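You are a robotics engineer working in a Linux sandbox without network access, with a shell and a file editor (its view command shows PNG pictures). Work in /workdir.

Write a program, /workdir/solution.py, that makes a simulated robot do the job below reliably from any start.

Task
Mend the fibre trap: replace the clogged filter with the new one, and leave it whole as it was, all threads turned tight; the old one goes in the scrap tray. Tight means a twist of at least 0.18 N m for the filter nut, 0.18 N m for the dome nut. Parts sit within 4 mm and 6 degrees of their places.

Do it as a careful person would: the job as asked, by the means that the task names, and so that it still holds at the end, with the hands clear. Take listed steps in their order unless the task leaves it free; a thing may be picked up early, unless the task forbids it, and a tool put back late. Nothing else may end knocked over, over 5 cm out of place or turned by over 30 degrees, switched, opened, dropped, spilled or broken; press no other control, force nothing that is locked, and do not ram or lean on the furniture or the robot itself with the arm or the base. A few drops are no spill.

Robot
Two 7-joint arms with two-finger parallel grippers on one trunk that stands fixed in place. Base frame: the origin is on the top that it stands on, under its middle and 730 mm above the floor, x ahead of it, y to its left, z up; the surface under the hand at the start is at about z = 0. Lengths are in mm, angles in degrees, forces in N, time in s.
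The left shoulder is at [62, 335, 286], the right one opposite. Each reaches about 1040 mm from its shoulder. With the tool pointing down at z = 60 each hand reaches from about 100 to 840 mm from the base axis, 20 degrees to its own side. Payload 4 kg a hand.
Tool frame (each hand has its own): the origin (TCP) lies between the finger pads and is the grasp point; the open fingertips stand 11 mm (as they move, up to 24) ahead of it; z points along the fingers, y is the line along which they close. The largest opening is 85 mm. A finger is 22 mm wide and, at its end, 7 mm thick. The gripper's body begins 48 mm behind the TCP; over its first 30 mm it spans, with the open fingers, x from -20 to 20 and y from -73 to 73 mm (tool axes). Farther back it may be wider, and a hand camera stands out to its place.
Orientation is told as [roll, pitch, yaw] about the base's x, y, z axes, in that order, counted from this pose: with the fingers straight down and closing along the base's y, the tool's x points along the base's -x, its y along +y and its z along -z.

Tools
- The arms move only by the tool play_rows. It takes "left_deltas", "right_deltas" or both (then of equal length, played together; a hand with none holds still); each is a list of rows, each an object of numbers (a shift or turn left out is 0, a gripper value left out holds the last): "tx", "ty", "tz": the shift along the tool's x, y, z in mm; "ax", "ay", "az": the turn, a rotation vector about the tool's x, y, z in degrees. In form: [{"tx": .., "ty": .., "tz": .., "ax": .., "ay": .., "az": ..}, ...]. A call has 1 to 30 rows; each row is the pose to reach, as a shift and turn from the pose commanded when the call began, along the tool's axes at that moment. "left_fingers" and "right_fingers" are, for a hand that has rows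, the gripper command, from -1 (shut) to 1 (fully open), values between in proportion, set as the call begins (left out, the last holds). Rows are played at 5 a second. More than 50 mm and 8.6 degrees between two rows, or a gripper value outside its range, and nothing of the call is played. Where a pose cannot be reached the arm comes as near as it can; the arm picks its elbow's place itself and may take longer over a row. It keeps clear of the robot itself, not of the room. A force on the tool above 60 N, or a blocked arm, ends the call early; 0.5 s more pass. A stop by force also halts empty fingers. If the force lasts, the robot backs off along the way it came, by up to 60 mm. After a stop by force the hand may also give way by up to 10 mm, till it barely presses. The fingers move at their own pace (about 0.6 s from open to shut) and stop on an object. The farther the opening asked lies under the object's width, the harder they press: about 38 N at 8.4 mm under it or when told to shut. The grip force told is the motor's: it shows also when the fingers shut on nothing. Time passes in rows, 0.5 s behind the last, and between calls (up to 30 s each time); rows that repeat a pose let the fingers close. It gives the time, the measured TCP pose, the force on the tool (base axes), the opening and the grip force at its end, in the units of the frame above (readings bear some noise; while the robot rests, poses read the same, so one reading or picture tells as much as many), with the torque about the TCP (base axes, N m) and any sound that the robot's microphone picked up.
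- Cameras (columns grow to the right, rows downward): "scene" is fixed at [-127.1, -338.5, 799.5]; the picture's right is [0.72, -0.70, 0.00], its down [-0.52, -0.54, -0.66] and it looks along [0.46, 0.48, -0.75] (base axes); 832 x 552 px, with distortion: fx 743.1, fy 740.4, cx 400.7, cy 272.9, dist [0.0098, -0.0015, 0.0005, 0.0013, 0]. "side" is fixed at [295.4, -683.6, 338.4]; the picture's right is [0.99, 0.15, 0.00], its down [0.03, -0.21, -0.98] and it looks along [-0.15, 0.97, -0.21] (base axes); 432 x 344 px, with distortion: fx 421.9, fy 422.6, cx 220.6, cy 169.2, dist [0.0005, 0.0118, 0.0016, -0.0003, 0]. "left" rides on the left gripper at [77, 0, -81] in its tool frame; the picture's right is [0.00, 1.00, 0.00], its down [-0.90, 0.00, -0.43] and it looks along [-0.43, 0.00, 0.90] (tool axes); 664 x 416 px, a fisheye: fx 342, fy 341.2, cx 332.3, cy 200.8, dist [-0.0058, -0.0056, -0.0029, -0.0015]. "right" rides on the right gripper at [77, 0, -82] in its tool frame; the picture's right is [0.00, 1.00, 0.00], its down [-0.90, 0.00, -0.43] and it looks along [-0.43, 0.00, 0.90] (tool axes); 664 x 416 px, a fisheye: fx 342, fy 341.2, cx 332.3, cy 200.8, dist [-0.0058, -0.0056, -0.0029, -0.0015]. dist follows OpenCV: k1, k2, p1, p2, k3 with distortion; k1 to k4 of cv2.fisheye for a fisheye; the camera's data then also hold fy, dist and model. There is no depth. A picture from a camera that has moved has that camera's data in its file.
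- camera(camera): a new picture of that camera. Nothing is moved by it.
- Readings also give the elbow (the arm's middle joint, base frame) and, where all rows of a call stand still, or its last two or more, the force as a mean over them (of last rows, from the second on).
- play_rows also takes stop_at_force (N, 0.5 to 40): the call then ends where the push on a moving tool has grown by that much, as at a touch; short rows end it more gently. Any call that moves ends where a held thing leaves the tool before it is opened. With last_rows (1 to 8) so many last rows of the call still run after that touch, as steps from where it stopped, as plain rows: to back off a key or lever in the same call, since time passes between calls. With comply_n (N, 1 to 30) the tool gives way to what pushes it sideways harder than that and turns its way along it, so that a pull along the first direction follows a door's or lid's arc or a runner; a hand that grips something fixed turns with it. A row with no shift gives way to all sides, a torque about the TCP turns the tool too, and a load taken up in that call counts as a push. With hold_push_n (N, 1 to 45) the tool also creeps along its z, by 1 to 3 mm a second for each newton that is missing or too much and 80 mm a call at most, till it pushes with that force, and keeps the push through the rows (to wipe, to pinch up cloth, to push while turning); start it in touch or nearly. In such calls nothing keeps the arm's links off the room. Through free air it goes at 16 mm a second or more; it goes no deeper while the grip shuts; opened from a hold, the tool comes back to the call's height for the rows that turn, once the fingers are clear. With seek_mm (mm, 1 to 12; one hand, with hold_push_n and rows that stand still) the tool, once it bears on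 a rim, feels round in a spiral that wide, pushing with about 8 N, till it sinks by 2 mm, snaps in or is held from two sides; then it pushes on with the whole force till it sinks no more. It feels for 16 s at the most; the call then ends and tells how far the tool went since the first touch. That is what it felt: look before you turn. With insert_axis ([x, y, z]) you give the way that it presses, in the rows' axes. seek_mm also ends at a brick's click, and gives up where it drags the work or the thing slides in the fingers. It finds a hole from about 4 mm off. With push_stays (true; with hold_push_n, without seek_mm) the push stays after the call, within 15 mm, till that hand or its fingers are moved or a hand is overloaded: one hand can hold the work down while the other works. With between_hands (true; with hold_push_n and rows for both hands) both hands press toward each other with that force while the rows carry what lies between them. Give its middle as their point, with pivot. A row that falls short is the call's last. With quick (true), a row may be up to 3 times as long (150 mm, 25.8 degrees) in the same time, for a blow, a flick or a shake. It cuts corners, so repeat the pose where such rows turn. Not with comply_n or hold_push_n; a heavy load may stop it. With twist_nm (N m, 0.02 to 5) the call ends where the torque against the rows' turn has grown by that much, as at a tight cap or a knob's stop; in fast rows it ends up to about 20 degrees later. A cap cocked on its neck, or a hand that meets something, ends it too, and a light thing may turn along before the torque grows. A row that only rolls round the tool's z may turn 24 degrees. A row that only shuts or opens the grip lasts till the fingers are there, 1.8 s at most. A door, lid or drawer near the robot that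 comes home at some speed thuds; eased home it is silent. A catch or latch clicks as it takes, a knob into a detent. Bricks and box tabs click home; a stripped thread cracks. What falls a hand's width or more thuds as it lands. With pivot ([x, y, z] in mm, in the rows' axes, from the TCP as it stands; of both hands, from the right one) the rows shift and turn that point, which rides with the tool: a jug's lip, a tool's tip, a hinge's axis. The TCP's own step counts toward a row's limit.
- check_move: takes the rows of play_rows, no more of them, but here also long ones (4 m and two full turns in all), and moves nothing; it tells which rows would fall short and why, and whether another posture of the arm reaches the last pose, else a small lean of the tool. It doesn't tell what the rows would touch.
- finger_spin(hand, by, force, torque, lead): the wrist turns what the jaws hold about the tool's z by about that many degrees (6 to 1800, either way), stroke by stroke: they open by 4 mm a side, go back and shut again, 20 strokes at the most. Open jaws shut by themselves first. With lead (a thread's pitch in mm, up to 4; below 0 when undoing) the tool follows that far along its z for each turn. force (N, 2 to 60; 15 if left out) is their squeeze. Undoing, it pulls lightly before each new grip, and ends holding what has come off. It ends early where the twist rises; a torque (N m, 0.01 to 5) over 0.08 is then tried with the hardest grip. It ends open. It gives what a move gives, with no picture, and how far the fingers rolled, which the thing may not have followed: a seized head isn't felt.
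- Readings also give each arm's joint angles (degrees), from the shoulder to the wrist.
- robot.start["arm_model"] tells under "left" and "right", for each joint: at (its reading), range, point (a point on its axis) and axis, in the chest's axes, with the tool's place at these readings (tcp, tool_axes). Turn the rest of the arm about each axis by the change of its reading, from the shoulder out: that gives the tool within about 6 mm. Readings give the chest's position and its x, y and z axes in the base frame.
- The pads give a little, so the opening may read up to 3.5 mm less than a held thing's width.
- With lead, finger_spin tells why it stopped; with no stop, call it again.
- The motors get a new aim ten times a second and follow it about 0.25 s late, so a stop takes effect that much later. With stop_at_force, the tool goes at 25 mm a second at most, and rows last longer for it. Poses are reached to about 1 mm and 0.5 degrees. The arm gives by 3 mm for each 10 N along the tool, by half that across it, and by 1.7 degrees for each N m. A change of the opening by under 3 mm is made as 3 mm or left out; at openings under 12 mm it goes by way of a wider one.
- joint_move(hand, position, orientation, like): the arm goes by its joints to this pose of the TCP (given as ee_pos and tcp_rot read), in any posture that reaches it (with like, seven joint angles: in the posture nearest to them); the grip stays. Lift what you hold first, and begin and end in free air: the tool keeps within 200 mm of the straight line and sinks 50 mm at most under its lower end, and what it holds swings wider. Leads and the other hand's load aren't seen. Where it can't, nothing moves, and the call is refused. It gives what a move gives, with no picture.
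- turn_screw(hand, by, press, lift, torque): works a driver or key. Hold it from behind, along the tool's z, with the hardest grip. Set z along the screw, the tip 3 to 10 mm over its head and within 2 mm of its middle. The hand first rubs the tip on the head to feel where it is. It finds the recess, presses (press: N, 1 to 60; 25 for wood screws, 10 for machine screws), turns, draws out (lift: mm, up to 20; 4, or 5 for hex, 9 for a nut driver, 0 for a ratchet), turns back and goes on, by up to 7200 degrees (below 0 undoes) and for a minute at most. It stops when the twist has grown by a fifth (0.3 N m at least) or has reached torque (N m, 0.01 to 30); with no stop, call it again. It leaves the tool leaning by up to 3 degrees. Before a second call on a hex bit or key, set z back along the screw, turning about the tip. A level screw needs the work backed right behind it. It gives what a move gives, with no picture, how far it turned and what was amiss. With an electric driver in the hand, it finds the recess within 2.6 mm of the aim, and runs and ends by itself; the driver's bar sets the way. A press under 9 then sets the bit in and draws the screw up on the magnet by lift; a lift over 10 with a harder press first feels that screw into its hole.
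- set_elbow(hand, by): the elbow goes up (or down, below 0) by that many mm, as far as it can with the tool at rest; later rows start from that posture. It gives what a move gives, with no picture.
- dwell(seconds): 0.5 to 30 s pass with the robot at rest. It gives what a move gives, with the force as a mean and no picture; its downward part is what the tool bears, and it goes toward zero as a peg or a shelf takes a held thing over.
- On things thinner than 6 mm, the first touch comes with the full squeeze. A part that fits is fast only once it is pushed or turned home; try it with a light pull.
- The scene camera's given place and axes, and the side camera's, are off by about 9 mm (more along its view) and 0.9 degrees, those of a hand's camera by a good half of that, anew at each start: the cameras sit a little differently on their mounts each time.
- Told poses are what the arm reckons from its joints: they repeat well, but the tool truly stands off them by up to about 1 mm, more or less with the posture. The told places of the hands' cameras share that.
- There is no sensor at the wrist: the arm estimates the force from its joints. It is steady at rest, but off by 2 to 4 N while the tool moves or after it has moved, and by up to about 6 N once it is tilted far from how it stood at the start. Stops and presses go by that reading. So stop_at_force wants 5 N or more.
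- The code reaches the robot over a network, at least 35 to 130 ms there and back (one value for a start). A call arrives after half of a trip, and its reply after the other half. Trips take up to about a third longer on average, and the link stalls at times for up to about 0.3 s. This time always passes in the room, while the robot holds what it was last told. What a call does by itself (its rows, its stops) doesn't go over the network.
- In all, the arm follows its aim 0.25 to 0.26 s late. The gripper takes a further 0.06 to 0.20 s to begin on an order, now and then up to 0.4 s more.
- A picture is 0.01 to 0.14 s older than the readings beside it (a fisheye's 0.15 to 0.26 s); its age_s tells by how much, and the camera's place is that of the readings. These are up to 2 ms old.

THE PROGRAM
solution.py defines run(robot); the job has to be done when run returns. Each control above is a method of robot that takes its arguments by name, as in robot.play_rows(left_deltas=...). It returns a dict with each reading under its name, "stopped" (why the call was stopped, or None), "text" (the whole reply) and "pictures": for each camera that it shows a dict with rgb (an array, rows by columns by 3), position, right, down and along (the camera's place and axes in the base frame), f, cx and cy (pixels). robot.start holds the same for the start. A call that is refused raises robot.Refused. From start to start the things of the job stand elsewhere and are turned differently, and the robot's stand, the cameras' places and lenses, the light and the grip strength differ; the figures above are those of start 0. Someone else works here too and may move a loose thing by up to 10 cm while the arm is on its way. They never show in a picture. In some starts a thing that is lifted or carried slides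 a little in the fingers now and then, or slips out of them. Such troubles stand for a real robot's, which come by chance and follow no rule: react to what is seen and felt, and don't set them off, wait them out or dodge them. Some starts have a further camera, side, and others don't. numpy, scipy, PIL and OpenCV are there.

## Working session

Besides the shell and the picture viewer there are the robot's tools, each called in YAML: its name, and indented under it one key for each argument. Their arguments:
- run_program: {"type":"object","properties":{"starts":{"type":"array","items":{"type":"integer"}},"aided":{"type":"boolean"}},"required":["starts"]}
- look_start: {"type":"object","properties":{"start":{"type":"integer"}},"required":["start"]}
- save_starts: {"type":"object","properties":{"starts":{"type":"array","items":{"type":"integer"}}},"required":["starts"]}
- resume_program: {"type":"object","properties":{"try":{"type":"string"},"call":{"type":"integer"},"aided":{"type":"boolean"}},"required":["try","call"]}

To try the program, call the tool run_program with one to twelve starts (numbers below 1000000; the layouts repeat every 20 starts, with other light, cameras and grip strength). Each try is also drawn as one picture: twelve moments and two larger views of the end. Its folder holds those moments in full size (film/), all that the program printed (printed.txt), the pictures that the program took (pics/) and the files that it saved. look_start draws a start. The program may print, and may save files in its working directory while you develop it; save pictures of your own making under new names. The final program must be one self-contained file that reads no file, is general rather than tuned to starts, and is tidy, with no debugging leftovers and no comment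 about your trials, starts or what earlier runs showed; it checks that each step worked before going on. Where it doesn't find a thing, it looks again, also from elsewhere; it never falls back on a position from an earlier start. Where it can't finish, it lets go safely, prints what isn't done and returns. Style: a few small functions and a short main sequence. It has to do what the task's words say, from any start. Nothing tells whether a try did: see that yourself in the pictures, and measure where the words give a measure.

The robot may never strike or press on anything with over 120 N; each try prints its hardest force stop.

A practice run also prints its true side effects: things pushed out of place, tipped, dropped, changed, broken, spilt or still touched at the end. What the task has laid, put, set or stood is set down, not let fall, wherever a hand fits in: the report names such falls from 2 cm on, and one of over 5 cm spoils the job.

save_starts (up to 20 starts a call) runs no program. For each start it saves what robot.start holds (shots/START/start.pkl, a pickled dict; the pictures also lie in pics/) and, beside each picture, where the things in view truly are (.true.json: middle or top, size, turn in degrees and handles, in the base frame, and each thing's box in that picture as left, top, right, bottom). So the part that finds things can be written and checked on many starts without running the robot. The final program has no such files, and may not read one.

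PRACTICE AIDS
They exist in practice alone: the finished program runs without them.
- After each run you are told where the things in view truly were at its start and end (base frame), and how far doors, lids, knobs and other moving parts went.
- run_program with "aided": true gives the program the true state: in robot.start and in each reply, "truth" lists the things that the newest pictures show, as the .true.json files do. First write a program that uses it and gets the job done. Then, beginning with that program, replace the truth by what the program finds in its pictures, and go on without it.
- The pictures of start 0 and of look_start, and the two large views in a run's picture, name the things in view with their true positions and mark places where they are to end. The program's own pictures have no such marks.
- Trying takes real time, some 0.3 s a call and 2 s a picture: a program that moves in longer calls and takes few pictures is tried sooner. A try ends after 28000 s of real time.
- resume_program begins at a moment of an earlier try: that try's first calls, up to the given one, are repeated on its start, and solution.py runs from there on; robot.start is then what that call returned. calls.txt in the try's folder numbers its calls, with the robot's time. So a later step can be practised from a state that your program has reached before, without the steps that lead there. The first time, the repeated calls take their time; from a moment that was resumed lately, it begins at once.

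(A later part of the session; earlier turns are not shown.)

```bash
cd /workdir && cat src/c_job.py
```

```text
# ------------------------------------------------------------------ the bench

TABLE = 520                 # the map of the table reaches this far from the trap
TWIST = 0.32                # N m that the wrist must feel at a nut; its reading is only good to about 0.1
LEANS = (0, -20, 20)        # of a hand that can't get at a thing upright
HIGH = 340.0                # a height of the TCP that clears everything on the table
# Upright cylinders as x, y, radius and the height of their top; for the hand, of their foot over the fingertips.
TRAP_SHAPE = [(0, 0, 68, 161), (STUD, 0, 20, 70), (70, 28, 55, 8), (70, -28, 55, 8)]
HAND_SHAPE = [(0, 50, 27, 44), (80, 28, 28, 84), (0, 0, 65, 124)]


@dataclass(eq=False)
class Part:
    name: str
    kind: Kind
    mark: int = 2           # it belongs on the left stud, the right one or the rod
    loose: bool = False     # it is out of the trap
    place: np.ndarray = None
    yaw: float = 0.0

    @property
    def shape(self):
        return [(0, 0, self.kind.radius, self.kind.height)] + [(STUD, 0, 18, 6)] * (self.kind is DOME)

    @property
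    def yaws(self):
        """The turns at which it may look different."""
        return self.yaw + np.arange(-90, 90, {DOME: 2, TRAY: 10}[self.kind]) if self.kind in (DOME, TRAY) else [0.0]


def cylinders(shape, place, yaw):
    """A shape that is alike at both ends, set down at a place: centre, radius and top of each cylinder."""
    return [(place + spin(yaw) @ [x, y, 0] * end, radius, place[2] + top)
            for x, y, radius, top in shape for end in ((1, -1) if x else (1,))]


class Bench:
    """What is known of the table and the things on it, and the hand that is at work there."""

    def __init__(self, robot):
        self.hands = [Hand(robot, "left"), Hand(robot, "right")]
        self.hand = None
        self.centre, self.ears = np.array([260.0, 0.0, 0.0]), 90.0
        self.open_table = np.zeros(2 * [2 * TABLE + 1])     # the room round each point, the job's things aside
        self.dome_room = []         # kept free while the dome is on the trap
        self.old_filter = Part("clogged filter", OLD_FILTER)
        self.new_filter = Part("new filter", NEW_FILTER, loose=True)
        self.tray = Part("scrap tray", TRAY, loose=True)
        self.dome = Part("dome", DOME)
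        self.covers = [Part("left dome nut", DOME_NUT, 0), Part("right dome nut", DOME_NUT, 1), self.dome,
                       Part("filter nut", FILTER_NUT), Part("lid", LID), Part("sleeve", SLEEVE)]

    def others(self, part):
        return [p for p in (self.tray, self.new_filter, self.old_filter, *self.covers)
                if p is not part and p.loose and p.place is not None]

    def room(self, points):
        """How far points lie from anything on the table that is no part of the job."""
        x, y, _ = np.clip(points - self.centre + TABLE, 0, 2 * TABLE).astype(int).T
        return self.open_table[y, x]

    def block(self, place):
        self.open_table = np.minimum(self.open_table, apart(self.centre + grid(TABLE), place) - 20)

    def spots(self, tray=None):
        """Where a part might be stood: on the near side of the table, or in the tray."""
        if tray:
            offsets = 3 * grid(8).reshape(-1, 3)
            return at_height(tray.place, 4) + offsets[norm(offsets, axis=1) < 25]
        return np.array(list(product(np.arange(70, self.centre[0] + 75, 10), np.arange(-270, 271, 10), [0.0])))

    def seat(self, hand, part):
        return at_height(hand.marks[part.mark], part.kind.seat)

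    def facing(self, hand, part):
        """A hand's yaw for a part in the trap: its camera over a stud and clear of the dome."""
        if part.kind is DOME_NUT:
            return self.ears + 180 * (part.mark == 0)
        middle = hand.middle(self.centre)
        return middle + wrap(self.ears + 90 * (part.kind is DOME) - middle, 180)


def use(bench, hand):
    """Let this hand work, with the other one at rest."""
    if hand is not bench.hand:
        withdraw(bench)
        bench.hand = hand
        hand.swing(at_height(bench.centre, HIGH), hand.middle(bench.centre))
    return hand


def cross(bench, goal):
    """Go over a place at a height that clears what stands on the way; gives the height for hovering."""
    hand = bench.hand
    height = max(215.0, hand.load.kind.hold + 140 if hand.load else 0)
    z = height if bench.room(np.linspace(hand.aim, goal, 30)).min() > 15 else height + 130
    for point in (at_height(hand.aim, z), at_height(goal, z)):
        if norm(point - hand.aim) > 3:
            hand.move(point)
    return height


def rise(bench):
    """Bring the working hand high over the trap, upright."""
    cross(bench, bench.centre)
    bench.hand.lean = 0.0
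    bench.hand.move(at_height(bench.centre, HIGH))


def withdraw(bench):
    if bench.hand:
        rise(bench)
        bench.hand.rest()
        bench.hand = None


def travel(bench, hand, place, yaw, lean=0.0):
    """Go and hover over a place. Far ways lead by the trap, where there is room to turn the hand."""
    use(bench, hand)
    if apart(place, hand.aim) > 130 or abs(wrap(yaw - hand.aim_yaw)) > 10 or lean != hand.lean:
        cross(bench, bench.centre)
        if abs(hand.swivel) > 40 and not hand.load:
            rise(bench)
            hand.swing(hand.aim, yaw)
        hand.lean = lean
        hand.move(hand.aim, yaw)
    height = cross(bench, place)
    hand.move(at_height(place, height), yaw)


def crowding(bench, part, places, yaw, lean, obstacles):
    """For each place, a figure that grows as the part and the hand on it come near anything else."""
    kind, axes = part.kind, tool_axes(0, lean, yaw)
    shape = [(axes @ [x, y * side, -z] + (kind.hold - FINGERS) * UP, radius) for side in (-1, 1)
             for x, y, radius, z in HAND_SHAPE + [(0, kind.width / 2 + 14, 14, 0)]]
    shape += [(centre, radius) for centre, radius, _ in cylinders(part.shape, 0 * UP, yaw + 90)]
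    gaps = []
    for foot, radius in shape:
        gaps.append(bench.room(places + foot) - radius)
        gaps += [apart(places + foot, centre) - radius - size for centre, size, top in obstacles if top > foot[2] - 15]
    return np.exp(-np.array(gaps) / 12).sum(0)


def stances(bench, part, hands, places, yaws=range(0, 360, 15), leans=(0,), ignore=None):
    """Ways to hold a part at one of some places, as hand, place, yaw and lean; those with the most room first."""
    obstacles = cylinders(TRAP_SHAPE, bench.centre, bench.ears)
    obstacles += [(axis, 75, math.inf) for axis in (0 * UP, *(hand.shoulder for hand in bench.hands))]
    obstacles += [c for p in bench.others(part) if p is not ignore for c in cylinders(p.shape, p.place, p.yaw)]
    obstacles += bench.dome_room if part.kind is DOME_NUT else []
    aside, options = apart(places, places.mean(0)), []
    for hand, yaw, lean in product(hands, yaws, leans):
        way, longest = hand.reach(places + 215 * UP, tool_axes(0, lean, yaw))
        margin = np.minimum(norm(way, axis=1) - NEAREST, longest - norm(way, axis=1))
        wrist = np.maximum(abs(wrap(yaw - hand.middle(places))),
                           abs(hand.wound(places, yaw) - hand.middle(bench.centre)))
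        cost = (crowding(bench, part, places, yaw, lean, obstacles) + np.exp(-margin / 25) + 0.05 * (wrist / 90) ** 2
                + 0.3 * (aside / (aside.max() + 1)) ** 2 + 0.1 * (hand is not bench.hand) + abs(lean) / 10)
        cost[(margin < 0) | (wrist > 140)] = math.inf
        if cost.min() < math.inf:
            options.append((cost.min(), hand, places[cost.argmin()], yaw, lean))
    require(options, f"the {part.name} is out of reach")
    return [option[1:] for option in sorted(options, key=lambda option: option[0])]


def go_to_best(bench, part, options):
    """Hover in the first stance from which the arm can go down to the part's height; gives that stance."""
    for hand, place, yaw, lean in options:
        if use(bench, hand).reaches(at_height(bench.centre, 215), place + part.kind.hold * UP, yaw, lean):
            travel(bench, hand, place, yaw, lean)
            return hand, place, yaw
    raise Trouble(f"the {part.name} is out of reach")


# ------------------------------------------------------------------ finding

def tour(bench):
    """Pictures of the table from above, from one place after another."""
    if bench.hand:
        rise(bench)
    for y, turn in product((0, -170, 170), (-90, 90)):
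        point = at_height(bench.centre + [-30, y, 0], HIGH + 40)
        hand = use(bench, bench.hands[y > 0])
        hand.move(at_height(hand.aim, point[2]))
        hand.move(point, hand.middle(point) + turn)
        yield hand.look()


def locate(bench, part, views, reach, least=0.5):
    """Take a part's place from the best of its sightings near the last known one; False if there is none."""
    near = bench.centre if part.place is None else part.place
    taken = [p for p in bench.others(part) if TRAY not in (p.kind, part.kind)]
    found = [seen for view in views for seen in sightings(view, part.kind, near, reach, part.yaws, 1 + (reach > 20))
             if seen.quality > least and apart(seen.place, bench.centre) > 68
             and all(apart(seen.place, p.place) > p.kind.radius + part.kind.radius - 4 for p in taken)]
    if found:
        best = max(found, key=lambda seen: seen.quality)
        part.place, part.yaw = best.place, best.yaw
    return bool(found)


def search(bench, part):
    """Look for a part all over the table."""
    part.place = at_height(bench.centre if part.place is None else part.place, 0)
    require(any(locate(bench, part, [view], 400, 0.6) for view in tour(bench)), f"the {part.name} is not to be seen")


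def watch(bench, hand):
    """Look whether the loose things still stand where they did; True if one has been moved."""
    view, moved = hand.look(), False
    for part in bench.others(hand.load):
        before = part.place
        if apart(before, hand.pos) < 300 and sight(view, part.kind, before, 8, [part.yaw]).quality < 0.35:
            locate(bench, part, [view], 115, 0.65)
            moved |= apart(part.place, before) > 10
    return moved


def look_round(bench, hand, marks):
    """Pictures of the trap from all sides, which also put the hand's camera right."""
    use(bench, hand)
    middle, views = hand.middle(bench.centre), []
    for z, turn, side in zip(4 * [320] + 4 * [220], (-120, -40, 40, 120, 120, 40, -40, -120), 4 * (-65, 65)):
        hand.move(at_height(bench.centre + side * along(middle + 90), z), middle + turn)
        views.append(hand.look())
    hand.mount, marks = calibrate(views, marks)
    hand.marks = np.array([*marks[:2], marks[:2].mean(0)])
    return views


def survey(bench):
    """Find the trap, the tray, the new filter and the free room on the table."""
    if not bench.hand:
        for hand in bench.hands:
            hand.rest()
    marks = next((m for m in (find_marks(view, bench.centre) for view in tour(bench)) if m is not None), None)
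    require(marks is not None, "the trap is not to be seen")
    bench.centre = at_height(marks[2], 0)
    views = [view for hand in bench.hands for view in look_round(bench, hand, marks)]
    left, right, rod = np.mean([hand.marks for hand in bench.hands], axis=0)
    bench.centre, bench.ears = at_height(rod, 0), bearing(left - right)
    for part in (bench.tray, bench.new_filter):
        if not locate(bench, part, views[:4] + views[8:12], 400, 0.6):
            search(bench, part)
    bare = np.any([bare_table(view, bench.centre, TABLE) for view in views], axis=0)
    known = [c for p in bench.others(None) for c in cylinders(p.shape, p.place, p.yaw)]
    for centre, radius, _ in known + cylinders(TRAP_SHAPE, bench.centre, bench.ears):
        bare |= apart(bench.centre + grid(TABLE), centre) < radius + 25
    bench.open_table = distances(distances(~bare) < 12) - 12
    _, place, yaw, _ = stances(bench, bench.dome, bench.hands, bench.spots())[0]
    bench.dome_room = cylinders(bench.dome.shape, place, yaw + 90)


def approach(bench, part, hands, leans=LEANS):
    """Hover over a loose thing that has just been seen there; gives the hand."""
    for _ in range(4):
        before = part.place
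        places = bench.spots(part) if part is bench.tray else before[None]
        yaws = (part.yaw - 90, part.yaw + 90) if part.kind is DOME else range(0, 360, 15)
        hand, _, _ = go_to_best(bench, part, stances(bench, part, hands, places, yaws, leans))
        if watch(bench, hand):
            continue
        views = [hand.look()]
        if not (locate(bench, part, views, 115) or locate(bench, part, views, 8, 0.35)):
            search(bench, part)
        elif apart(part.place, before) < 15:
            return hand
    raise Trouble(f"the {part.name} does not stay where it is")


def confirm(hand, part, place, tolerance):
    """See that a part stands at a place, and note where exactly."""
    seen = sight(hand.look(), part.kind, place, 8, part.yaws)
    require(seen.quality > 0.35 and apart(seen.place, place) < tolerance, f"the {part.name} is not where it should be")
    part.place, part.yaw = seen.place, seen.yaw


def carries(hand):
    """Whether the part is still in the fingers. Notes how it hangs there now; a tall one may have slid far."""
    kind, view = hand.load.kind, hand.look()
    if not hand.holds(kind):
        return False
    if kind is SLEEVE:
        oval = [1, hand.gap / kind.width, 1, 1, 1, 1, 1]
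        kind = replace(kind, outline=np.vstack([kind.outline, HEM.outline]) * oval)
    yaws = hand.yaw + hand.skew + (np.arange(-12, 13, 2) if kind is DOME else np.zeros(1))
    drops = range(-24, 29, 4) if kind.height > 50 else [0]
    seen = max((sight(view, kind, hand.held - drop * UP, 14, yaws) for drop in drops), key=lambda s: s.quality)
    if seen.quality < 0.35:
        return hand.force > 2
    place, yaw, _ = fit(view, kind, seen.place, seen.yaw, 3.0 if kind.height > 50 else 0.01)
    if abs(place[2] - hand.held[2]) < 4 and kind in (OLD_FILTER, NEW_FILTER):
        place = sight(view, kind, hand.held, 8).place
    hand.hang, hand.skew = (place - hand.pos) @ hand.axes, (yaw - hand.yaw) * (kind is DOME)
    return True


def check_load(hand):
    require(carries(hand), "it slipped out of the fingers")


# ------------------------------------------------------------------ handling

def lower(hand, z, step=5.0, force=10.0):
    """Bring the held part, or else the fingers, slowly to a height; False if it touches something before."""
    return hand.feel(hand.aim + (z - hand.held[2]) * UP, step, force)


def straddle(hand, part):
    """From above, bring the open fingers down round a part. A nut on its thread needs no look."""
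    kind = part.kind
    hand.move(hand.aim + at_height(part.place - hand.held, 0), gap=kind.width + 14)
    require(lower(hand, part.place[2] + kind.height + FINGERS + 8), "something is in the hand's way")
    if part.loose or not kind.thread:
        confirm(hand, part, part.place, 7)
    yaw = hand.aim_yaw + wrap(part.yaw + 90 - hand.aim_yaw, 180) * (kind is DOME)
    hand.settle(part.place, yaw)
    require(lower(hand, part.place[2] + kind.hold, 3), "something is in the fingers' way")
    hand.settle(part.place, yaw)


def grasp(hand, part):
    """Shut the fingers on a part. They may overrun, so a soft one is gripped anew till it is held yet still round."""
    kind, ask = part.kind, part.kind.squeeze
    hand.grip(ask)
    for _ in range(5):
        if hand.gap > kind.squeeze - 0.6 and hand.force > 0.3:
            break
        ask += 0.3 * (kind.squeeze - hand.gap)
        hand.grip(kind.width + 4)
        hand.grip(ask)
    require(hand.holds(kind), f"the fingers have missed the {part.name}")
    hand.hang, hand.skew = (part.place - hand.pos) @ hand.axes, (part.yaw - hand.yaw) * (kind is DOME)
    hand.load = part


def lift(hand, part):
    """Raise the grasped part, a soft one slowly. If it slides in the fingers, put it back and take a new grip."""
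    z = part.place[2]
    for tries in range(4):
        goal = z + 25 if part.loose else max(part.kind.entry, z) + 10
        require(lower(hand, goal, 1 if part.kind.squeeze else 4, 15), f"the {part.name} sticks")
        check_load(hand)
        if hand.held[2] > goal - 3.5 or tries == 3:
            break
        lower(hand, z - 3, 1.5, 7)
        if hand.held[2] < z + 5:
            let_go(hand, z)
            straddle(hand, part)
            grasp(hand, part)
    part.loose = True


def let_go(hand, z):
    """Leave the held part standing at a height, and raise the fingers just clear of it."""
    part = hand.load
    part.place, part.yaw, hand.load = at_height(hand.held, z), hand.yaw + hand.skew, None
    hand.grip(part.kind.width + 14)
    hand.move(hand.aim + max(z + part.kind.height + FINGERS + 12 - hand.held[2], 5) * UP, step=10)


def set_down(bench, hand, tray=None):
    """Stand the held part on a free spot of the table, or in the tray."""
    part = hand.load
    for _ in range(3):
        options = stances(bench, part, [hand], bench.spots(tray), leans=[hand.lean], ignore=tray)
        _, place, yaw = go_to_best(bench, part, options)
        if not watch(bench, hand):
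            break
    check_load(hand)
    hand.settle(place, yaw)
    lower(hand, place[2] + 20)
    lower(hand, place[2] - 3, 1.5, 7)
    if hand.held[2] > place[2] + 8:
        check_load(hand)
    if hand.held[2] > place[2] + 10:
        bench.block(place)
        raise Trouble("something is in the way")
    let_go(hand, place[2])
    confirm(hand, part, part.place, 8)


def line_up(hand, place):
    """Bring the held part exactly over a place in the trap, the dome with its ears over the studs."""
    check_load(hand)
    require(abs(hand.hang[0]) < 3 or not hand.load.loose, "it has slid in the fingers")
    hand.settle(place, bearing(hand.marks[0] - hand.marks[1]) - hand.skew if hand.load.kind is DOME else hand.aim_yaw)


def insert(bench, hand):
    """Lower the held part onto its seat in the trap; a nut goes as far as its thread."""
    part, kind = hand.load, hand.load.kind
    seat = bench.seat(hand, part) + kind.thread * UP
    home = seat[2] + (4 if kind.thread else 7)
    line_up(hand, seat)
    for aside in (0 * UP, 0 * UP, *(0.8 * along(angle) for angle in (0, 180, 90, 270))):
        lower(hand, kind.entry + 6)
        line_up(hand, seat + aside)
        lower(hand, seat[2] - 3, 1.5, 7)
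        if hand.held[2] > home and kind not in (DOME, SLEEVE):
            hand.seek()
            lower(hand, seat[2] - 3, 1.5, 7)
        if hand.held[2] < home:
            let_go(hand, seat[2])
            confirm(hand, part, seat, 3.5)
            part.loose = False
            return
    raise Trouble(f"the {part.name} does not go on")


def wrench_hand(bench, part):
    """The hand whose wrist has the most play at a part in the trap."""
    return min(bench.hands, key=lambda hand: abs(wrap(bench.facing(hand, part) - hand.middle(bench.centre))))


def stroke_angle(nut):
    """How far a nut can be turned in one go with the hand clear of the dome."""
    return 60.0 if nut.kind is DOME_NUT else 120.0


def unscrew(hand, nut):
    """Turn the nut between the fingers, stroke by stroke, till a light pull raises it."""
    kind, angle = nut.kind, stroke_angle(nut)
    middle = hand.aim_yaw
    for turns in np.arange(angle, 360 * (kind.thread / PITCH + 3), angle) / 360:
        point = nut.place + (kind.hold + min(turns * PITCH, kind.thread)) * UP
        hand.move(point, middle - angle / 2, gap=kind.width + 14)
        hand.move(point, middle + angle / 2, gap=0)
        require(hand.holds(kind), f"the fingers have missed the {nut.name}")
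        if turns > 1 and turns * 360 % 120 < 1:
            z = hand.pos[2]
            hand.move(point + 4 * UP, step=2)
            if hand.pos[2] - z > 2.3:
                hand.move(hand.aim, middle)
                nut.place = at_height(hand.pos, hand.pos[2] - kind.hold)
                return
    raise Trouble(f"the {nut.name} does not come off")


def draw_tight(hand, nut, angle, idle):
    """Turn a nut on in short steps with the hardest grip; True once the torque has risen well over its idle reading."""
    point, yaw, twists = hand.aim, hand.aim_yaw, [0.0]
    hand.grip(0)
    for turn in np.arange(6, angle + 1, 6):
        hand.move(point, yaw - turn)
        twists.append(hand.twist - idle)
        if sum(twists[-2:]) / 2 > TWIST:
            return True
    return False


def tighten(bench, nut):
    """Run a nut down with a grip that slips before the thread can suffer, then draw it tight."""
    hand, kind, angle = wrench_hand(bench, nut), nut.kind, stroke_angle(nut)
    nut.place, first = bench.seat(hand, nut), bench.facing(hand, nut) + angle / 2
    travel(bench, hand, nut.place, first)
    straddle(hand, nut)
    point, strokes, idle = hand.aim, round(360 * kind.thread / PITCH / angle) + 1, []
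    for count in range(strokes + 8):
        hand.move(point, first, gap=kind.width + 14)
        idle.append(hand.twist)
        if count < strokes:
            hand.move(point, first - angle, gap=kind.width - 4)
            require(hand.holds(kind), f"the fingers have missed the {nut.name}")
        elif draw_tight(hand, nut, angle, np.mean(idle)):
            hand.move(point + 25 * UP, gap=kind.width + 14, step=10)
            return confirm(hand, nut, nut.place, 2)
    raise Trouble(f"the {nut.name} does not get tight")


# ------------------------------------------------------------------ the job

def sleeve_stays(hand, height, tolerance):
    """Raise the lid by so much, and see whether the sleeve is still on its seat."""
    require(lower(hand, LID.seat + height, 3, 15), "the lid sticks")
    seat = at_height(hand.marks[2], SLEEVE.seat)
    seen = sight(hand.look(), HEM, seat, 4, [hand.yaw])
    return seen.quality > 0.5 and apart(seen.place, seat) < tolerance


def free_lid(hand):
    """The sleeve may cling to the lid: rock the lid on the rod's tip till it comes away alone."""
    for angle in (9, 13, 17, 17, 20, 20):
        if sleeve_stays(hand, 20, 2):
            break
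        hand.rock(angle)
    require(sleeve_stays(hand, 37, 3.5), "the sleeve clings to the lid")


def take_out(bench, hand, part, lean=0):
    """Grip a part in the trap and raise it off its seat."""
    part.place, part.yaw = bench.seat(hand, part), bench.ears
    travel(bench, hand, part.place, bench.facing(hand, part), lean)
    straddle(hand, part)
    if part.kind.thread:
        unscrew(hand, part)
    grasp(hand, part)
    if part.kind is LID:
        free_lid(hand)
    lift(hand, part)


def fetch(bench, part, hands, leans):
    """Pick up a loose part; gives the hand."""
    hand = approach(bench, part, hands, leans)
    straddle(hand, part)
    grasp(hand, part)
    lift(hand, part)
    return hand


def remove(bench, part):
    """Take a part off the trap and stand it aside."""
    if not part.loose:
        hands = [wrench_hand(bench, part)] if part.kind is DOME_NUT else bench.hands
        hand = stances(bench, part, hands, bench.spots())[0][0]
        take_out(bench, hand, part)
        set_down(bench, hand)


def scrap(bench, part):
    """Take the clogged filter out and stand it in the tray."""
    approach(bench, bench.tray, bench.hands)
    spots = bench.spots(bench.tray)
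    hand, _, _, lean = stances(bench, part, bench.hands, spots, leans=LEANS[:2], ignore=bench.tray)[0]
    if part.loose:
        fetch(bench, part, [hand], [lean])
    else:
        take_out(bench, hand, part, lean)
    set_down(bench, hand, bench.tray)


def refit(bench, part):
    """Put a part on the trap, and tighten it if it is a nut. One that is hard to get at first goes to a free spot."""
    if part.loose:
        hand = fetch(bench, part, bench.hands, LEANS)
        if hand.lean:
            set_down(bench, hand)
            hand = fetch(bench, part, bench.hands, [0])
        yaw = bench.ears - hand.skew if part.kind is DOME else bench.facing(hand, part)
        travel(bench, hand, bench.seat(hand, part), yaw)
        insert(bench, hand)
    if part.kind.thread:
        tighten(bench, part)


def recover(bench):
    """After a mishap, put down what the hand still holds, raise the hand, and find what it has lost."""
    hand = bench.hand
    if not hand:
        return
    part = hand.load
    if part:
        clear = part.loose and lower(hand, max(hand.held[2], 125), 4, 15)
        if carries(hand):
            return set_down(bench, hand) if clear else insert(bench, hand)
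        hand.load = None
    hand.grip(min((part.kind.width if part else hand.gap) + 14, 80))
    hand.move(at_height(hand.aim, max(hand.aim[2], 215)), step=15)
    if part:
        view, seat = hand.look(), bench.seat(hand, part) + part.kind.thread * UP
        part.loose = sight(view, part.kind, seat, 3, part.yaws).quality < 0.45
        part.place = at_height(hand.pos, 0)
        if part.loose and not locate(bench, part, [view], 115, 0.55):
            search(bench, part)


def leave(bench):
    """Let down whatever the hand still holds till it rests, and withdraw."""
    hand = bench.hand
    if hand and hand.load:
        lower(hand, -25, 2, 7)
        let_go(hand, hand.held[2])
    withdraw(bench)


def attempt(bench, step, *part):
    """Do a step, with fresh tries after a mishap; False if it can't be done."""
    for tries in range(8):
        try:
            if tries:
                recover(bench)
            step(bench, *part)
            return True
        except (Trouble, bench.hands[0].robot.Refused) as trouble:
            print(f"{step.__name__}: {trouble}")
    return False


def run(robot):
    bench = Bench(robot)
    steps = [(survey,), *((remove, part) for part in bench.covers), (scrap, bench.old_filter),
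             *((refit, part) for part in (bench.new_filter, *reversed(bench.covers)))]
    while steps and attempt(bench, *steps[0]):
        steps.pop(0)
    if steps:
        attempt(bench, recover)
    attempt(bench, leave)
    left = [f"{step[0].__name__} the {step[1].name}" for step in steps if step[1:]]
    print("Not done: " + ", ".join(left) if left else "The trap is mended.")
```

```bash
cd /workdir && cat src/a_see.py; cat dev/build.sh dev/rb.sh dev/lg.sh dev/wrap.py
```

```text
"""Replace the filter of the fibre trap. Lengths are in mm, angles in degrees, in the base frame."""
import math
from dataclasses import dataclass, replace
from itertools import combinations, product

import cv2
import numpy as np
from numpy.linalg import norm
from scipy.optimize import least_squares
from scipy.spatial.transform import Rotation

UP = np.array([0.0, 0.0, 1.0])


class Trouble(Exception):
    """A step has not worked."""


def require(condition, complaint):
    if not condition:
        raise Trouble(complaint)


def along(angle):
    return np.array([math.cos(math.radians(angle)), math.sin(math.radians(angle)), 0.0])


def bearing(vector):
    return np.degrees(np.arctan2(vector[..., 1], vector[..., 0]))


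def apart(a, b):
    return norm((a - b)[..., :2], axis=-1)


def wrap(angle, period=360):
    return (angle + period / 2) % period - period / 2


def spin(angle):
    return Rotation.from_euler("z", angle, degrees=True).as_matrix()


def at_height(point, z):
    return np.array([point[0], point[1], z], float)


# ------------------------------------------------------------------ the parts

def circle(radius, z, x=0.0, foot=False):
    """Edge points as rows of x, y, z, normal and a flag for edges seen only from their own side."""
    normals = [along(a) for a in np.linspace(0, 360, int(24 + 3 * radius), endpoint=False)]
    return np.array([[*(radius * n + [x, 0, z]), *n, foot] for n in normals])


def both_ends(edges):
    return np.vstack([edges, np.multiply(edges, [-1, -1, 1, -1, -1, 1, 1])])


def dome_outline():
    ear = [[x, 12 * s, z, 0, s, 0, z == 0] for x in range(60, 100, 2) for s in (-1, 1) for z in (0, 6)]
    ear += [[101, y, 6, 1, 0, 0, False] for y in range(-10, 11, 2)]
    return np.vstack([both_ends([*ear, *circle(3.9, 6, STUD)]), circle(17, 111), circle(56, 0, foot=True)])


def tray_outline():
    return both_ends([[x, 55, 30, 0, 1, 0, False] for x in range(-50, 51, 2)]
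                     + [[65, y, 30, 1, 0, 0, False] for y in range(-40, 41, 2)])


PAINTS = {
    "black": lambda r, g, b: (g < 0.55) & (r < 1.3 * g + 0.03) & (b < 1.5 * g + 0.03),
    "yellow": lambda r, g, b: (b < 0.55 * g) & (r < 1.6 * g),
    "blue": lambda r, g, b: b > 1.7 * r,
    "red": lambda r, g, b: (r > 1.35 * g) & (g < 1.3 * b + 0.03) & (r > 0.15),
    "pale": lambda r, g, b: (g > 0.3) & (abs(r - g) < 0.15 * g) & (abs(b - g) < 0.2 * g),
    "grey": lambda r, g, b: (g < 1.1) & (abs(r - g) < 0.2 * g + 0.02) & (abs(b - g) < 0.2 * g + 0.02),
    "dull": lambda r, g, b: (g < 0.8) & (r < 1.5 * g) & (b < 1.3 * g),
}


@dataclass(frozen=True, eq=False)
class Kind:
    """What a part is like. A part's place is the middle of its underside."""
    outline: np.ndarray     # its edges
    paint: tuple            # colour of the top face, and the two radii between which it shows
    radius: float
    height: float
    seat: float = 0.0       # height of its place in the whole trap
    entry: float = 0.0      # height of its place where it meets what guides it there
    hold: float = 0.0       # height of the grasp point over its place
    width: float = 0.0      # between the pads
    squeeze: float = 0.0    # opening asked to hold it
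    thread: float = 0.0     # length of thread that a nut runs down


STUD = 88.0                 # from the rod to each stud
PITCH = 1.0
FILTER_OUTLINE = np.vstack([circle(22, 68), circle(12, 68)])
DOME_NUT = Kind(np.vstack([circle(12.1, 14), circle(3.35, 14), circle(12.6, 0, foot=True)]), ("black", 5, 10),
                radius=13, height=14, seat=56, entry=70, hold=28, width=25, thread=6)
FILTER_NUT = Kind(np.vstack([circle(13.1, 14), circle(3.35, 14), circle(13.6, 0, foot=True)]), ("yellow", 5, 11),
                  radius=14, height=14, seat=98, entry=112, hold=28, width=27, thread=6)
LID = Kind(np.vstack([circle(29, 3), circle(12, 13), circle(3.5, 13)]), ("grey", 5, 10),
           radius=29, height=13, seat=85, entry=112, hold=29.5, width=24)
SLEEVE = Kind(np.vstack([circle(28.5, 69), circle(7.5, 69)]), ("blue", 10, 25),
              radius=28.5, height=69, seat=16, entry=82, hold=56, width=57, squeeze=55.6)
OLD_FILTER = Kind(FILTER_OUTLINE, ("dull", 14, 20), radius=22, height=68, seat=14, entry=30, hold=61, width=44)
NEW_FILTER = replace(OLD_FILTER, paint=("pale", 14, 20))
DOME = Kind(dome_outline(), (), radius=56, height=111, seat=50, entry=70, hold=108, width=34)
NECK = Kind(circle(17, 111), (), radius=17, height=111, seat=50)
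HEM = Kind(np.array([e for e in circle(28.5, 0) if e[0] < -18]), (), radius=28.5, height=0)     # the sleeve's foot
TRAY = Kind(tray_outline(), ("red", 25, 45), radius=80, height=30)
MARKS = (DOME_NUT, DOME_NUT, NECK)      # what shows where the trap's two studs and its rod stand


# ------------------------------------------------------------------ seeing

class View:
    """A hand camera's picture, in colours relative to the table's, and where it was taken."""

    def __init__(self, picture, mount):
        self.lens = picture
        u, _, vt = np.linalg.svd(np.array([picture[k] for k in ("right", "down", "along")], float))
        self.told_eye, self.told_axes = np.array(picture["position"], float), u @ vt
        self.correct(mount)
        rgb = cv2.GaussianBlur(picture["rgb"].astype(np.float32), (0, 0), 0.7)
        colours = rgb[::4, ::4].reshape(-1, 3)
        light = colours.sum(1)
        self.image = rgb / np.median(colours[light >= np.percentile(light, 60)], axis=0)

    def correct(self, mount):
        """Allow for the camera's shift and turn on its mount."""
        self.eye = self.told_eye + mount[:3] @ self.told_axes
        self.axes = Rotation.from_rotvec(mount[3:], degrees=True).as_matrix() @ self.told_axes

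    def ray(self, point):
        return self.axes @ (point - self.eye)

    def sample(self, points):
        """The colours seen at a grid of points; black outside the picture."""
        x, y, z = np.moveaxis((points - self.eye) @ self.axes.T, -1, 0)
        off = np.hypot(x, y) + 1e-9
        angle = np.arctan2(off, z)
        scale = angle * np.polyval([*self.lens["dist"][3::-1], 1], np.minimum(angle, 1.3) ** 2) / off
        u = self.lens["f"] * x * scale + self.lens["cx"]
        v = self.lens["fy"] * y * scale + self.lens["cy"]
        return cv2.remap(self.image, u.astype(np.float32), v.astype(np.float32), cv2.INTER_CUBIC).clip(0)

    def plan(self, centre, half):
        """The level plane round a point as seen from straight above, at a pixel to the mm."""
        return self.sample(centre + grid(half))


@dataclass
class Sighting:
    place: np.ndarray
    yaw: float
    quality: float          # share of the outline that lies on edges, times the share of right colour


def grid(half):
    x, y = np.meshgrid(*2 * [np.arange(-half, half + 1.0)])
    return np.dstack([x, y, 0 * x])


def slopes(plan):
    light = np.log(plan + 0.15)
    return [cv2.Sobel(light, cv2.CV_32F, *order, scale=1 / 8) for order in ((1, 0), (0, 1))]


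def painted(plan, paint):
    return PAINTS[paint](*np.moveaxis(plan, -1, 0))


def turned(outline, yaw):
    return outline[:, :3] @ spin(yaw).T, outline[:, 3:6] @ spin(yaw).T


def match(view, kind, place, reach, yaws=(0.0,)):
    """For each yaw, a map round a place of how well the edges and the colour there agree with such a part."""
    size = int(apart(kind.outline[:, :3], UP).max() + 2)
    half = reach + size
    score = np.zeros((len(yaws), 2 * half + 1, 2 * half + 1), np.float32)
    for z in np.unique(kind.outline[:, 2]):
        gx, gy = slopes(view.plan(place + z * UP, half))
        energy = (gx * gx + gy * gy).sum(2) + 0.03 ** 2
        edges = (gx * gx - gy * gy).sum(2) / energy, (2 * gx * gy).sum(2) / energy
        for layer, yaw in zip(score, yaws):
            points, normals = turned(kind.outline[kind.outline[:, 2] == z], yaw)
            (x, y, _), (nx, ny, _) = (points + size).round().astype(int).T, normals.T
            for seen, wanted in zip(edges, (nx * nx - ny * ny, 2 * nx * ny)):
                kernel = np.zeros((2 * size + 1, 2 * size + 1))
                np.add.at(kernel, (y, x), wanted / len(kind.outline))
                layer += cv2.filter2D(seen, -1, kernel)
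    if kind.paint:
        paint, inner, outer = kind.paint
        ring = abs(norm(grid(outer), axis=2) - (inner + outer) / 2) <= (outer - inner) / 2
        face = painted(view.plan(place + kind.height * UP, half), paint)
        score *= cv2.filter2D(face.astype(np.float32), -1, ring / ring.sum())
    return score[:, size:-size, size:-size]


def fit(view, kind, place, yaw=0.0, z_slack=0.01):
    """Lay the part's outline on the edges near it: its place, its yaw and the share of edges met."""
    place, z = np.array(place, float), place[2]
    steps = np.arange(-16, 17) / 4
    for span in (2.5, 2.0, 1.5, 1.2, 1.2):
        points, normals = turned(kind.outline, yaw)
        sight = place + points - view.eye
        outward = (normals * sight).sum(1)
        seen = (kind.outline[:, 6] == 0) | (outward < 0)
        pixel = norm(sight, axis=1, keepdims=True) / view.lens["f"]
        profile = view.sample((place + points)[:, None] + (pixel * steps)[..., None] * normals[:, None])
        edge = 4 * norm(np.gradient(profile, axis=1), axis=2)
        crest = (edge[:, 1:-1] >= edge[:, :-2]) & (edge[:, 1:-1] > edge[:, 2:])
        k = 1 + (crest * edge[:, 1:-1] * np.exp(-0.5 * (steps[1:-1] / span) ** 2)).argmax(1)
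        a, b, c = (edge[np.arange(len(k)), k + d] for d in (-1, 0, 1))
        found = steps[k] + np.clip((a - c) / np.minimum(a - 2 * b + c, -1e-9), -1, 1) / 8
        trust = seen * b ** 2 / (b ** 2 + (0.08 * (profile.mean((1, 2)) + 0.15)) ** 2)
        effect = np.c_[normals[:, :2], -outward / sight[:, 2],
                       np.radians(np.cross(points, normals)[:, 2])] / pixel
        prior, shift = np.array([1e-3, 1e-3, z_slack ** -2, 1e-3]), np.zeros(4)
        for _ in range(6):
            miss = found - effect @ shift
            weighted = effect.T * trust / (1 + (miss / (0.4 * span)) ** 2) ** 2
            shift = np.linalg.solve(weighted @ effect + np.diag(prior),
                                    weighted @ found + prior * [0, 0, z - place[2], 0])
        place, yaw = place + shift[:3], yaw + shift[3]
    return place, yaw, float((trust * (abs(miss) < 1)).sum() / seen.sum())


def sightings(view, kind, place, reach, yaws=(0.0,), count=1):
    """The likeliest such parts within reach of a place and at its height."""
    maps, places = match(view, kind, place, reach, yaws), place + grid(reach)
    score = np.where(apart(places, place) <= reach, maps.max(0), -1)
    for _ in range(count):
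        k = np.unravel_index(score.argmax(), score.shape)
        spot, yaw, share = fit(view, kind, places[k], yaws[maps[:, k[0], k[1]].argmax()])
        yield Sighting(spot, yaw, math.sqrt(share * max(score[k], 0)))
        score[apart(places, places[k]) < 20] = -1


def sight(view, kind, place, reach, yaws=(0.0,)):
    return next(sightings(view, kind, place, reach, yaws))


def find_marks(view, near):
    """Two black nuts at the studs' distance with the dome's neck between them, the left one first."""
    best, marks = 0.3, None
    for a, b in combinations(sightings(view, DOME_NUT, at_height(near, DOME_NUT.seat), 300, count=8), 2):
        if abs(apart(a.place, b.place) - 2 * STUD) < 10:
            neck = sight(view, NECK, at_height((a.place + b.place) / 2, NECK.seat), 10)
            quality = min(a.quality, b.quality, neck.quality)
            if quality > best:
                best, marks = quality, np.array([*sorted((a.place, b.place), key=lambda p: -p[1]), neck.place])
    return marks


def calibrate(views, marks):
    """The camera's error on its mount and the marks' places, from pictures of them taken all round."""
    tops = np.outer([kind.height for kind in MARKS], UP)

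    def misfit(guess):
        spots = np.c_[guess[6:].reshape(-1, 2), marks[:, 2]] + tops
        for view in views:
            view.correct(guess[:6])
        return np.concatenate([guess[:3] * 0.06, guess[3:6] * 0.5, [apart(*spots[:2]) - 2 * STUD]]
                              + [view.ray(spots[k]) - ray * norm(spots[k] - view.eye) for view, k, ray in rays])

    guess = np.r_[np.zeros(6), marks[:, :2].ravel()]
    for reach in (18, 6, 3):
        rays = []
        for view, k in product(views, range(3)):
            seen = sight(view, MARKS[k], marks[k], reach)
            if seen.quality > 0.4:
                ray = view.ray(seen.place + tops[k])
                rays.append((view, k, ray / norm(ray)))
        guess = least_squares(misfit, guess, loss="cauchy", f_scale=0.5).x
        misses = norm(misfit(guess)[7:].reshape(-1, 3), axis=1)
        marks = np.c_[guess[6:].reshape(-1, 2), marks[:, 2]]
    require((misses < 1).sum() >= 1.5 * len(views), "the pictures of the trap do not agree")
    return guess[:6], marks


def bare_table(view, centre, half):
    """A mask round a point on the table of the wide areas that are seen to be bare."""
    plan = view.plan(centre, half)
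    gx, gy = slopes(cv2.GaussianBlur(plan, (0, 0), 1.0))
    room = distances((np.hypot(gx, gy).mean(2) < 0.025) & painted(plan, "pale"))
    areas = cv2.connectedComponents((room > 12).astype(np.uint8))[1]
    return distances(~np.isin(areas, areas[room > 55]), edge=True) <= 12


def distances(mask, edge=False):
    """How far each point of a mask lies inside it."""
    padded = np.pad(mask, 1, constant_values=edge).astype(np.uint8)
    return cv2.distanceTransform(padded, cv2.DIST_L2, 5)[1:-1, 1:-1]
#!/bin/bash
cd /workdir
cat src/[a-z]_*.py > solution.py
if [ "$1" = dev ]; then cat dev/wrap.py >> solution.py; fi
if [ "$1" = survey ]; then sed 's/^STOP_AFTER_SURVEY = False/STOP_AFTER_SURVEY = True/' dev/wrap.py >> solution.py; fi
python3 -m py_compile solution.py && wc -l solution.py
#!/bin/bash
# build for resuming a run at a step: rb.sh RUN CALL [extra.py]
cd /workdir
cat src/[a-z]_*.py dev/wrap.py > solution.py
echo "STATE, BASE = pickle.loads(zlib.decompress(base64.b64decode('$(base64 -w0 runs/$1/state_$2.z)'))), $2 + 1" >> solution.py
[ -n "$3" ] && cat $3 >> solution.py
python3 -m py_compile solution.py
#!/bin/bash
# lg.sh RUN FROM-PATTERN [LINES] [WIDTH] [KEEP-TRUTH]: the log from a pattern on, with only the named truth
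awk -v p="$2" 'index($0,p){f=1} f' /workdir/runs/$1/log.txt | awk -v k="${5:-@@}" '!/^ +truth/ || $0 ~ k' | grep -v " camera \|watch r\|<< watch\|locate r [14].*q 0\.[0-4]\|<< locate.*False" | sed 's/ j\[.*//; s/'"'"'//g; s/stop_at_force/saf/; s/\.0\([],}]\)/\1/g; s/, /,/g; s/ Tz [-0-9.]*//; s/the commanded pose.*//; s/^ *//; s/the force on the tool changed by as much as was asked/force/' | head -${3:-60} | cut -c1-${4:-170}


# ================================================================== development wrapper
import sys, time, pickle, traceback
LOG = open('log.txt', 'w', buffering=1)
np.set_printoptions(precision=2, suppress=True, linewidth=200)
def log(*a): print(*a, file=LOG)
NAMES = {id(v): k for k, v in list(globals().items()) if isinstance(v, Kind)}
TRUE = dict(DOME_NUT='dome nut', FILTER_NUT='filter nut', LID='filter lid', SLEEVE='foam sleeve', OLD_FILTER='clogged filter', NEW_FILTER='new filter', DOME='trap dome', NECK='trap dome', HEM='foam sleeve', TRAY='scrap tray')
class Spy:
    def __init__(self, robot):
        self.r = robot; self.start = robot.start; self.Refused = robot.Refused; self.n = 0; self.seen = {}; self.truth = []; self.t = 0
        self.things(robot.start)
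    def things(self, rep):
        if rep.get('truth') is None: return
        self.truth = [t for t in rep['truth'] if 'centre' in t]
        for t in self.truth:
            key = (t['name'], tuple(t['centre']), t['yaw'] if 'nut' not in t['name'] else 0, t['tilt'])
            if key not in self.seen:
                self.seen[key] = 1
                log('      truth', t['name'], t['centre'], 'yaw', t['yaw'], 'tilt', t['tilt'], t['foot_top_z'])
    def __getattr__(self, name):
        f = getattr(self.r, name)
        def call(**kw):
            self.n += 1
            try: rep = f(**kw)
            except self.r.Refused as e:
                log('#%d %s REFUSED %s' % (self.n, name, e)); raise
            self.t = rep.get('t', self.t)
            h = kw.get('hand') or ('left' if 'left_deltas' in kw else 'right')
            if name == 'dwell': pass
            elif name == 'check_move': pass
            elif name == 'camera': log('#%d camera %s' % (self.n, kw['camera']))
            else:
                rows = kw.get(h+'_deltas')
                o = {k: (round(v, 2) if isinstance(v, float) else v) for k, v in kw.items() if not k.endswith('_deltas') and k not in ('hand', 'like', 'position', 'orientation')}
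                if h+'_fingers' in o: o['gap'] = round((kw[h+'_fingers']+1)*42.5, 1); del o[h+'_fingers']
                d = '' if not rows else '%dx' % len(rows) + str([round(rows[-1].get(k, 0), 1) for k in ('tx', 'ty', 'tz', 'az')])
                log('#%d t%s %s %s%s %s -> %s %s F%s Tz %s gap %s/%s j%s' % (self.n, rep.get('t'), h[0].upper(), '' if rows else name, d, o or '', rep.get(h+'_ee_pos'), rep.get(h+'_tcp_rot'), rep.get(h+'_force'), (rep.get(h+'_ft_torque') or [0]*3)[2], rep.get(h+'_finger_gap'), rep.get(h+'_grasp_force'), [int(rep[h+'_joint angles'][k]) for k in (2, 3, 6)] if h+'_joint angles' in rep else ''))
            if name != 'camera':
                for l in rep['text'].split('\n'):
                    if l.strip() and not (l.startswith(('left_', 'right_', 'chest', 't:')) or 'joints allow' in l or 'every row is in' in l): log('      |', l)
            self.things(rep)
            return rep
        return call
SPY = None
def brief(x):
    if isinstance(x, Part): return x.name
    if isinstance(x, Hand): return x.side
    if isinstance(x, (list, tuple)): return '[' + ' '.join(brief(v) for v in x[:(1 if len(x) > 4 else 4)]) + ']'
    if isinstance(x, (float, np.floating)): return '%.2f' % x
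    if isinstance(x, (np.ndarray, int, bool, str, np.bool_)): return str(x).replace('\n', '')
    return '.'
def traced(name, before=True):
    f = globals()[name]
    def g(*a, **k):
        if before: log('>>', name, *[brief(x) for x in a], '@%d' % SPY.n)
        t = time.process_time()
        try: r = f(*a, **k)
        except Trouble as e:
            log('!!', name, e, '@%d' % SPY.n); raise
        if r is not None or not before: log('<<', name, *([] if before else [brief(x) for x in a]), '=', brief(r), 'cpu %.1f' % (time.process_time()-t))
        return r
    g.__name__ = name
    globals()[name] = g
for n in ('survey', 'remove', 'scrap', 'refit', 'recover', 'approach', 'search', 'straddle', 'lift', 'set_down', 'insert', 'unscrew', 'tighten', 'free_lid'):
    if n in globals(): traced(n)
for n in ('go_to_best', 'calibrate', 'find_marks', 'watch', 'locate', 'draw_tight'):
    if n in globals(): traced(n, False)
def nearest_truth(kind, place):
    T = [t for t in SPY.truth if t['name'] == TRUE.get(NAMES.get(id(kind)))]
    if not T: return ''
    t = min(T, key=lambda t: apart(np.array(t['centre']), place))
    return 'err %s tyaw %s tilt %s' % (place - [*t['centre'][:2], t['foot_top_z'][0]], t['yaw'], t['tilt'])
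_sightings = sightings
def sightings(view, kind, place, reach, yaws=(0.0,), count=1):
    for s in _sightings(view, kind, place, reach, yaws, count):
        who = sys._getframe(1).f_code.co_name
        if who == 'sight': who = sys._getframe(2).f_code.co_name
        if who not in ('calibrate', 'find_marks', '<genexpr>') and (reach < 400 or s.quality > 0.55):
            log('   see', NAMES.get(id(kind)), who, 'r', reach, s.place, 'yaw %.1f q %.2f' % (s.yaw, s.quality), 'd', s.place - place, nearest_truth(kind, s.place))
        yield s
_check_load = check_load
def check_load(hand):
    look = hand.look; keep = []
    hand.look = lambda: keep.append(look()) or keep[0]
    try: _check_load(hand)
    finally: del hand.look
    p, y, q = fit(keep[0], hand.load.kind, hand.held, hand.yaw + hand.skew, 3.0)
    log('   load', hand.load.name, 'hang', hand.hang, 'skew %.2f' % wrap(hand.skew), 'share %.2f' % q, 'gap', hand.gap, nearest_truth(hand.load.kind, hand.held))
_survey = survey
def survey(bench):
    _survey(bench)
    pickle.dump(dict(centre=bench.centre, ears=bench.ears, open=bench.open_table.clip(0, 255).astype(np.uint8), tray=(bench.tray.place, bench.tray.yaw), new=bench.new_filter.place,
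                     mounts=[h.mount for h in bench.hands], marks=[h.marks for h in bench.hands]), open('survey.pkl', 'wb'))
    if STOP_AFTER_SURVEY: raise SystemError
survey.__name__ = 'survey'
STOP_AFTER_SURVEY = False
import zlib, base64
def parts_of(b): return [b.old_filter, b.new_filter, b.tray, *b.covers]
def dump_state(bench, step, part):
    st = dict(step=step.__name__, part=part[0].name if part else None, centre=bench.centre, ears=bench.ears, dome_room=bench.dome_room,
              open=None if bench.open_table is None else bench.open_table.clip(-12, 240).round().astype(np.int16),
              hand=bench.hand and bench.hand.side, parts=[(p.loose, p.place, p.yaw) for p in parts_of(bench)],
              hands=[(h.mount, h.marks, h.aim, h.aim_axes) for h in bench.hands])
    open('state_%d.z' % (SPY.n + BASE), 'wb').write(zlib.compress(pickle.dumps(st)))
STATE, BASE = None, 0
_attempt = attempt
def attempt(bench, step, *part):
    global STATE
    if STATE and step.__name__ in ('recover', 'leave'): STATE = None
    if STATE:
        if step.__name__ == 'survey':
            bench.centre, bench.ears, bench.dome_room, bench.open_table = STATE['centre'], STATE['ears'], STATE['dome_room'], STATE['open'].astype(float)
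            for p, v in zip(parts_of(bench), STATE['parts']): p.loose, p.place, p.yaw = v
            for h, v in zip(bench.hands, STATE['hands']):
                h.mount, h.marks = v[:2]
                if len(v) > 2: h.aim, h.aim_axes = v[2:]
                if h.side == STATE['hand']: bench.hand = h
            return True
        if (step.__name__, part[0].name) != (STATE['step'], STATE['part']): return True
        STATE = None
    log('== STEP', step.__name__, *[p.name for p in part], '@%d' % (SPY.n + BASE))
    dump_state(bench, step, part)
    return _attempt(bench, step, *part)
_run = run
def run(robot):
    global SPY
    if STATE: robot.start = robot.dwell(seconds=0.5)
    SPY = Spy(robot)
    try: _run(SPY)
    except SystemError: pass
    except Exception:
        log(traceback.format_exc()); print(traceback.format_exc()[-500:])
    print('calls', SPY.n, 't', SPY.t, 'cpu %.0f' % time.process_time())
```

```bash
cd /workdir && ls runs | tail -20; ls runs/048_start103 | head -40; grep -n -i "sleeve" runs/048_start103/log.txt | head -40; cat runs/048_start103/printed.txt | head -30
```

```text
045_start95
045_start96
045_start97
045_start98
045_start99
046_start93
047_start93
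048_start100
048_start101
048_start102
048_start103
048_start104
048_start105
048_start106
048_start107
048_start108
048_start109
048_start113
048_start114
tmp
calls.txt
film
film.png
log.txt
pics
printed.txt
solution.py
state_0.z
state_1867.z
state_1879.z
state_195.z
state_333.z
state_377.z
state_476.z
state_524.z
state_563.z
state_60.z
state_621.z
state_667.z
survey.pkl
557:   see HEM sleeve_stays r 4 [287.77 -69.56  16.  ] yaw 90.0 q 0.92 d [ 0.55  0.09 -0.  ] 
560:   see HEM sleeve_stays r 4 [287.81 -69.42  16.  ] yaw 90.0 q 0.92 d [0.59 0.23 0.  ] 
592:== STEP remove sleeve @524
593:>> remove . sleeve @524
598:>> straddle left sleeve @528
602:   see SLEEVE confirm r 8 [287.86 -70.39  16.  ] yaw 0.0 q 0.76 d [ 0.64 -0.74 -0.  ] 
606:>> lift left sleeve @535
612:   load sleeve hang [-0.8  -0.2  56.09] skew 0.00 share 0.61 gap 57.0 
618:<< go_to_best . sleeve [[left [ 200. -230.    0.] 165 0]] = [left [ 200. -230.    0.] 165] cpu 0.0
631:   load sleeve hang [-1.37  0.17 56.16] skew 0.00 share 0.62 gap 57.0 
644:   see SLEEVE confirm r 8 [ 201.45 -229.87   -0.  ] yaw 0.0 q 0.85 d [ 0.95  0.26 -0.  ] 
752:   see SLEEVE watch r 8 [ 201.05 -229.84   -0.  ] yaw 0.0 q 0.82 d [-0.4   0.03 -0.  ] 
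798:== STEP refit sleeve @667
799:>> refit . sleeve @667
800:>> approach . sleeve [left right] [0 -20 20] @667
805:<< go_to_best . sleeve [[left [ 201.45 -229.87   -0.  ] 180 0]] = [left [ 201.45 -229.87   -0.  ] 180] cpu 0.0
809:   see SLEEVE watch r 8 [ 201.38 -229.7    -0.  ] yaw -0.0 q 0.91 d [-0.07  0.17 -0.  ] 
812:   see SLEEVE locate r 115 [ 201.4 -229.7   -0. ] yaw -0.0 q 0.90 d [-0.05  0.17 -0.  ] 
813:   see SLEEVE locate r 115 [ 222.11 -227.06   -0.  ] yaw 0.0 q 0.18 d [20.66  2.81  0.  ] 
814:<< locate . sleeve [.] 115 = True cpu 0.0
816:>> straddle left sleeve @676
821:   see SLEEVE confirm r 8 [ 201.46 -229.85   -0.  ] yaw 0.0 q 0.88 d [ 0.06 -0.15 -0.  ] 
843:>> lift left sleeve @702
847:   load sleeve hang [ 0.07 -0.43 80.39] skew 0.00 share 0.71 gap 55.7 
851:>> straddle left sleeve @709
855:   see SLEEVE confirm r 8 [ 201.46 -229.77   -0.  ] yaw -0.0 q 0.87 d [-0.2   0.26 -0.  ] 
884:   load sleeve hang [-0.96 -0.62 80.48] skew 0.00 share 0.72 gap 55.7 
888:>> straddle left sleeve @745
892:   see SLEEVE confirm r 8 [ 201.45 -229.88   -0.  ] yaw 0.0 q 0.89 d [ 0.32 -0.27 -0.  ] 
917:   load sleeve hang [-0.28 -0.3  80.83] skew 0.00 share 0.68 gap 55.7 
921:>> straddle left sleeve @777
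925:   see SLEEVE confirm r 8 [ 201.03 -229.81   -0.  ] yaw -0.0 q 0.85 d [-0.79  0.33 -0.  ] 
949:   load sleeve hang [ 0.49 -0.14 80.27] skew 0.00 share 0.69 gap 55.7 
964:   see SLEEVE recover r 3 [287.14 -65.17  16.  ] yaw 0.0 q 0.02 d [-0.08  4.48 -0.  ] 
965:   see SLEEVE locate r 115 [293.04 -64.23  -0.  ] yaw 0.0 q 0.04 d [ 5.34  5.57 -0.  ] 
966:   see SLEEVE locate r 115 [275.83 -77.58  -0.  ] yaw -0.0 q 0.03 d [-11.87  -7.78  -0.  ] 
967:<< locate . sleeve [.] 115 0.55 = False cpu 0.1
968:>> search . sleeve @818
973:   see SLEEVE locate r 400 [ 200.68 -228.9    -0.  ] yaw 0.0 q 0.68 d [ -87.02 -159.1    -0.  ] 
974:<< locate . sleeve [.] 400 0.60 = True cpu 0.4
refit: it slipped out of the fingers
refit: it slipped out of the fingers
refit: it slipped out of the fingers
refit: it slipped out of the fingers
refit: it slipped out of the fingers
refit: it slipped out of the fingers
refit: it slipped out of the fingers
refit: it slipped out of the fingers
Not done: refit the sleeve, refit the lid, refit the filter nut, refit the dome, refit the right dome nut, refit the left dome nut
calls 1883 t 2885.0 cpu 69
```

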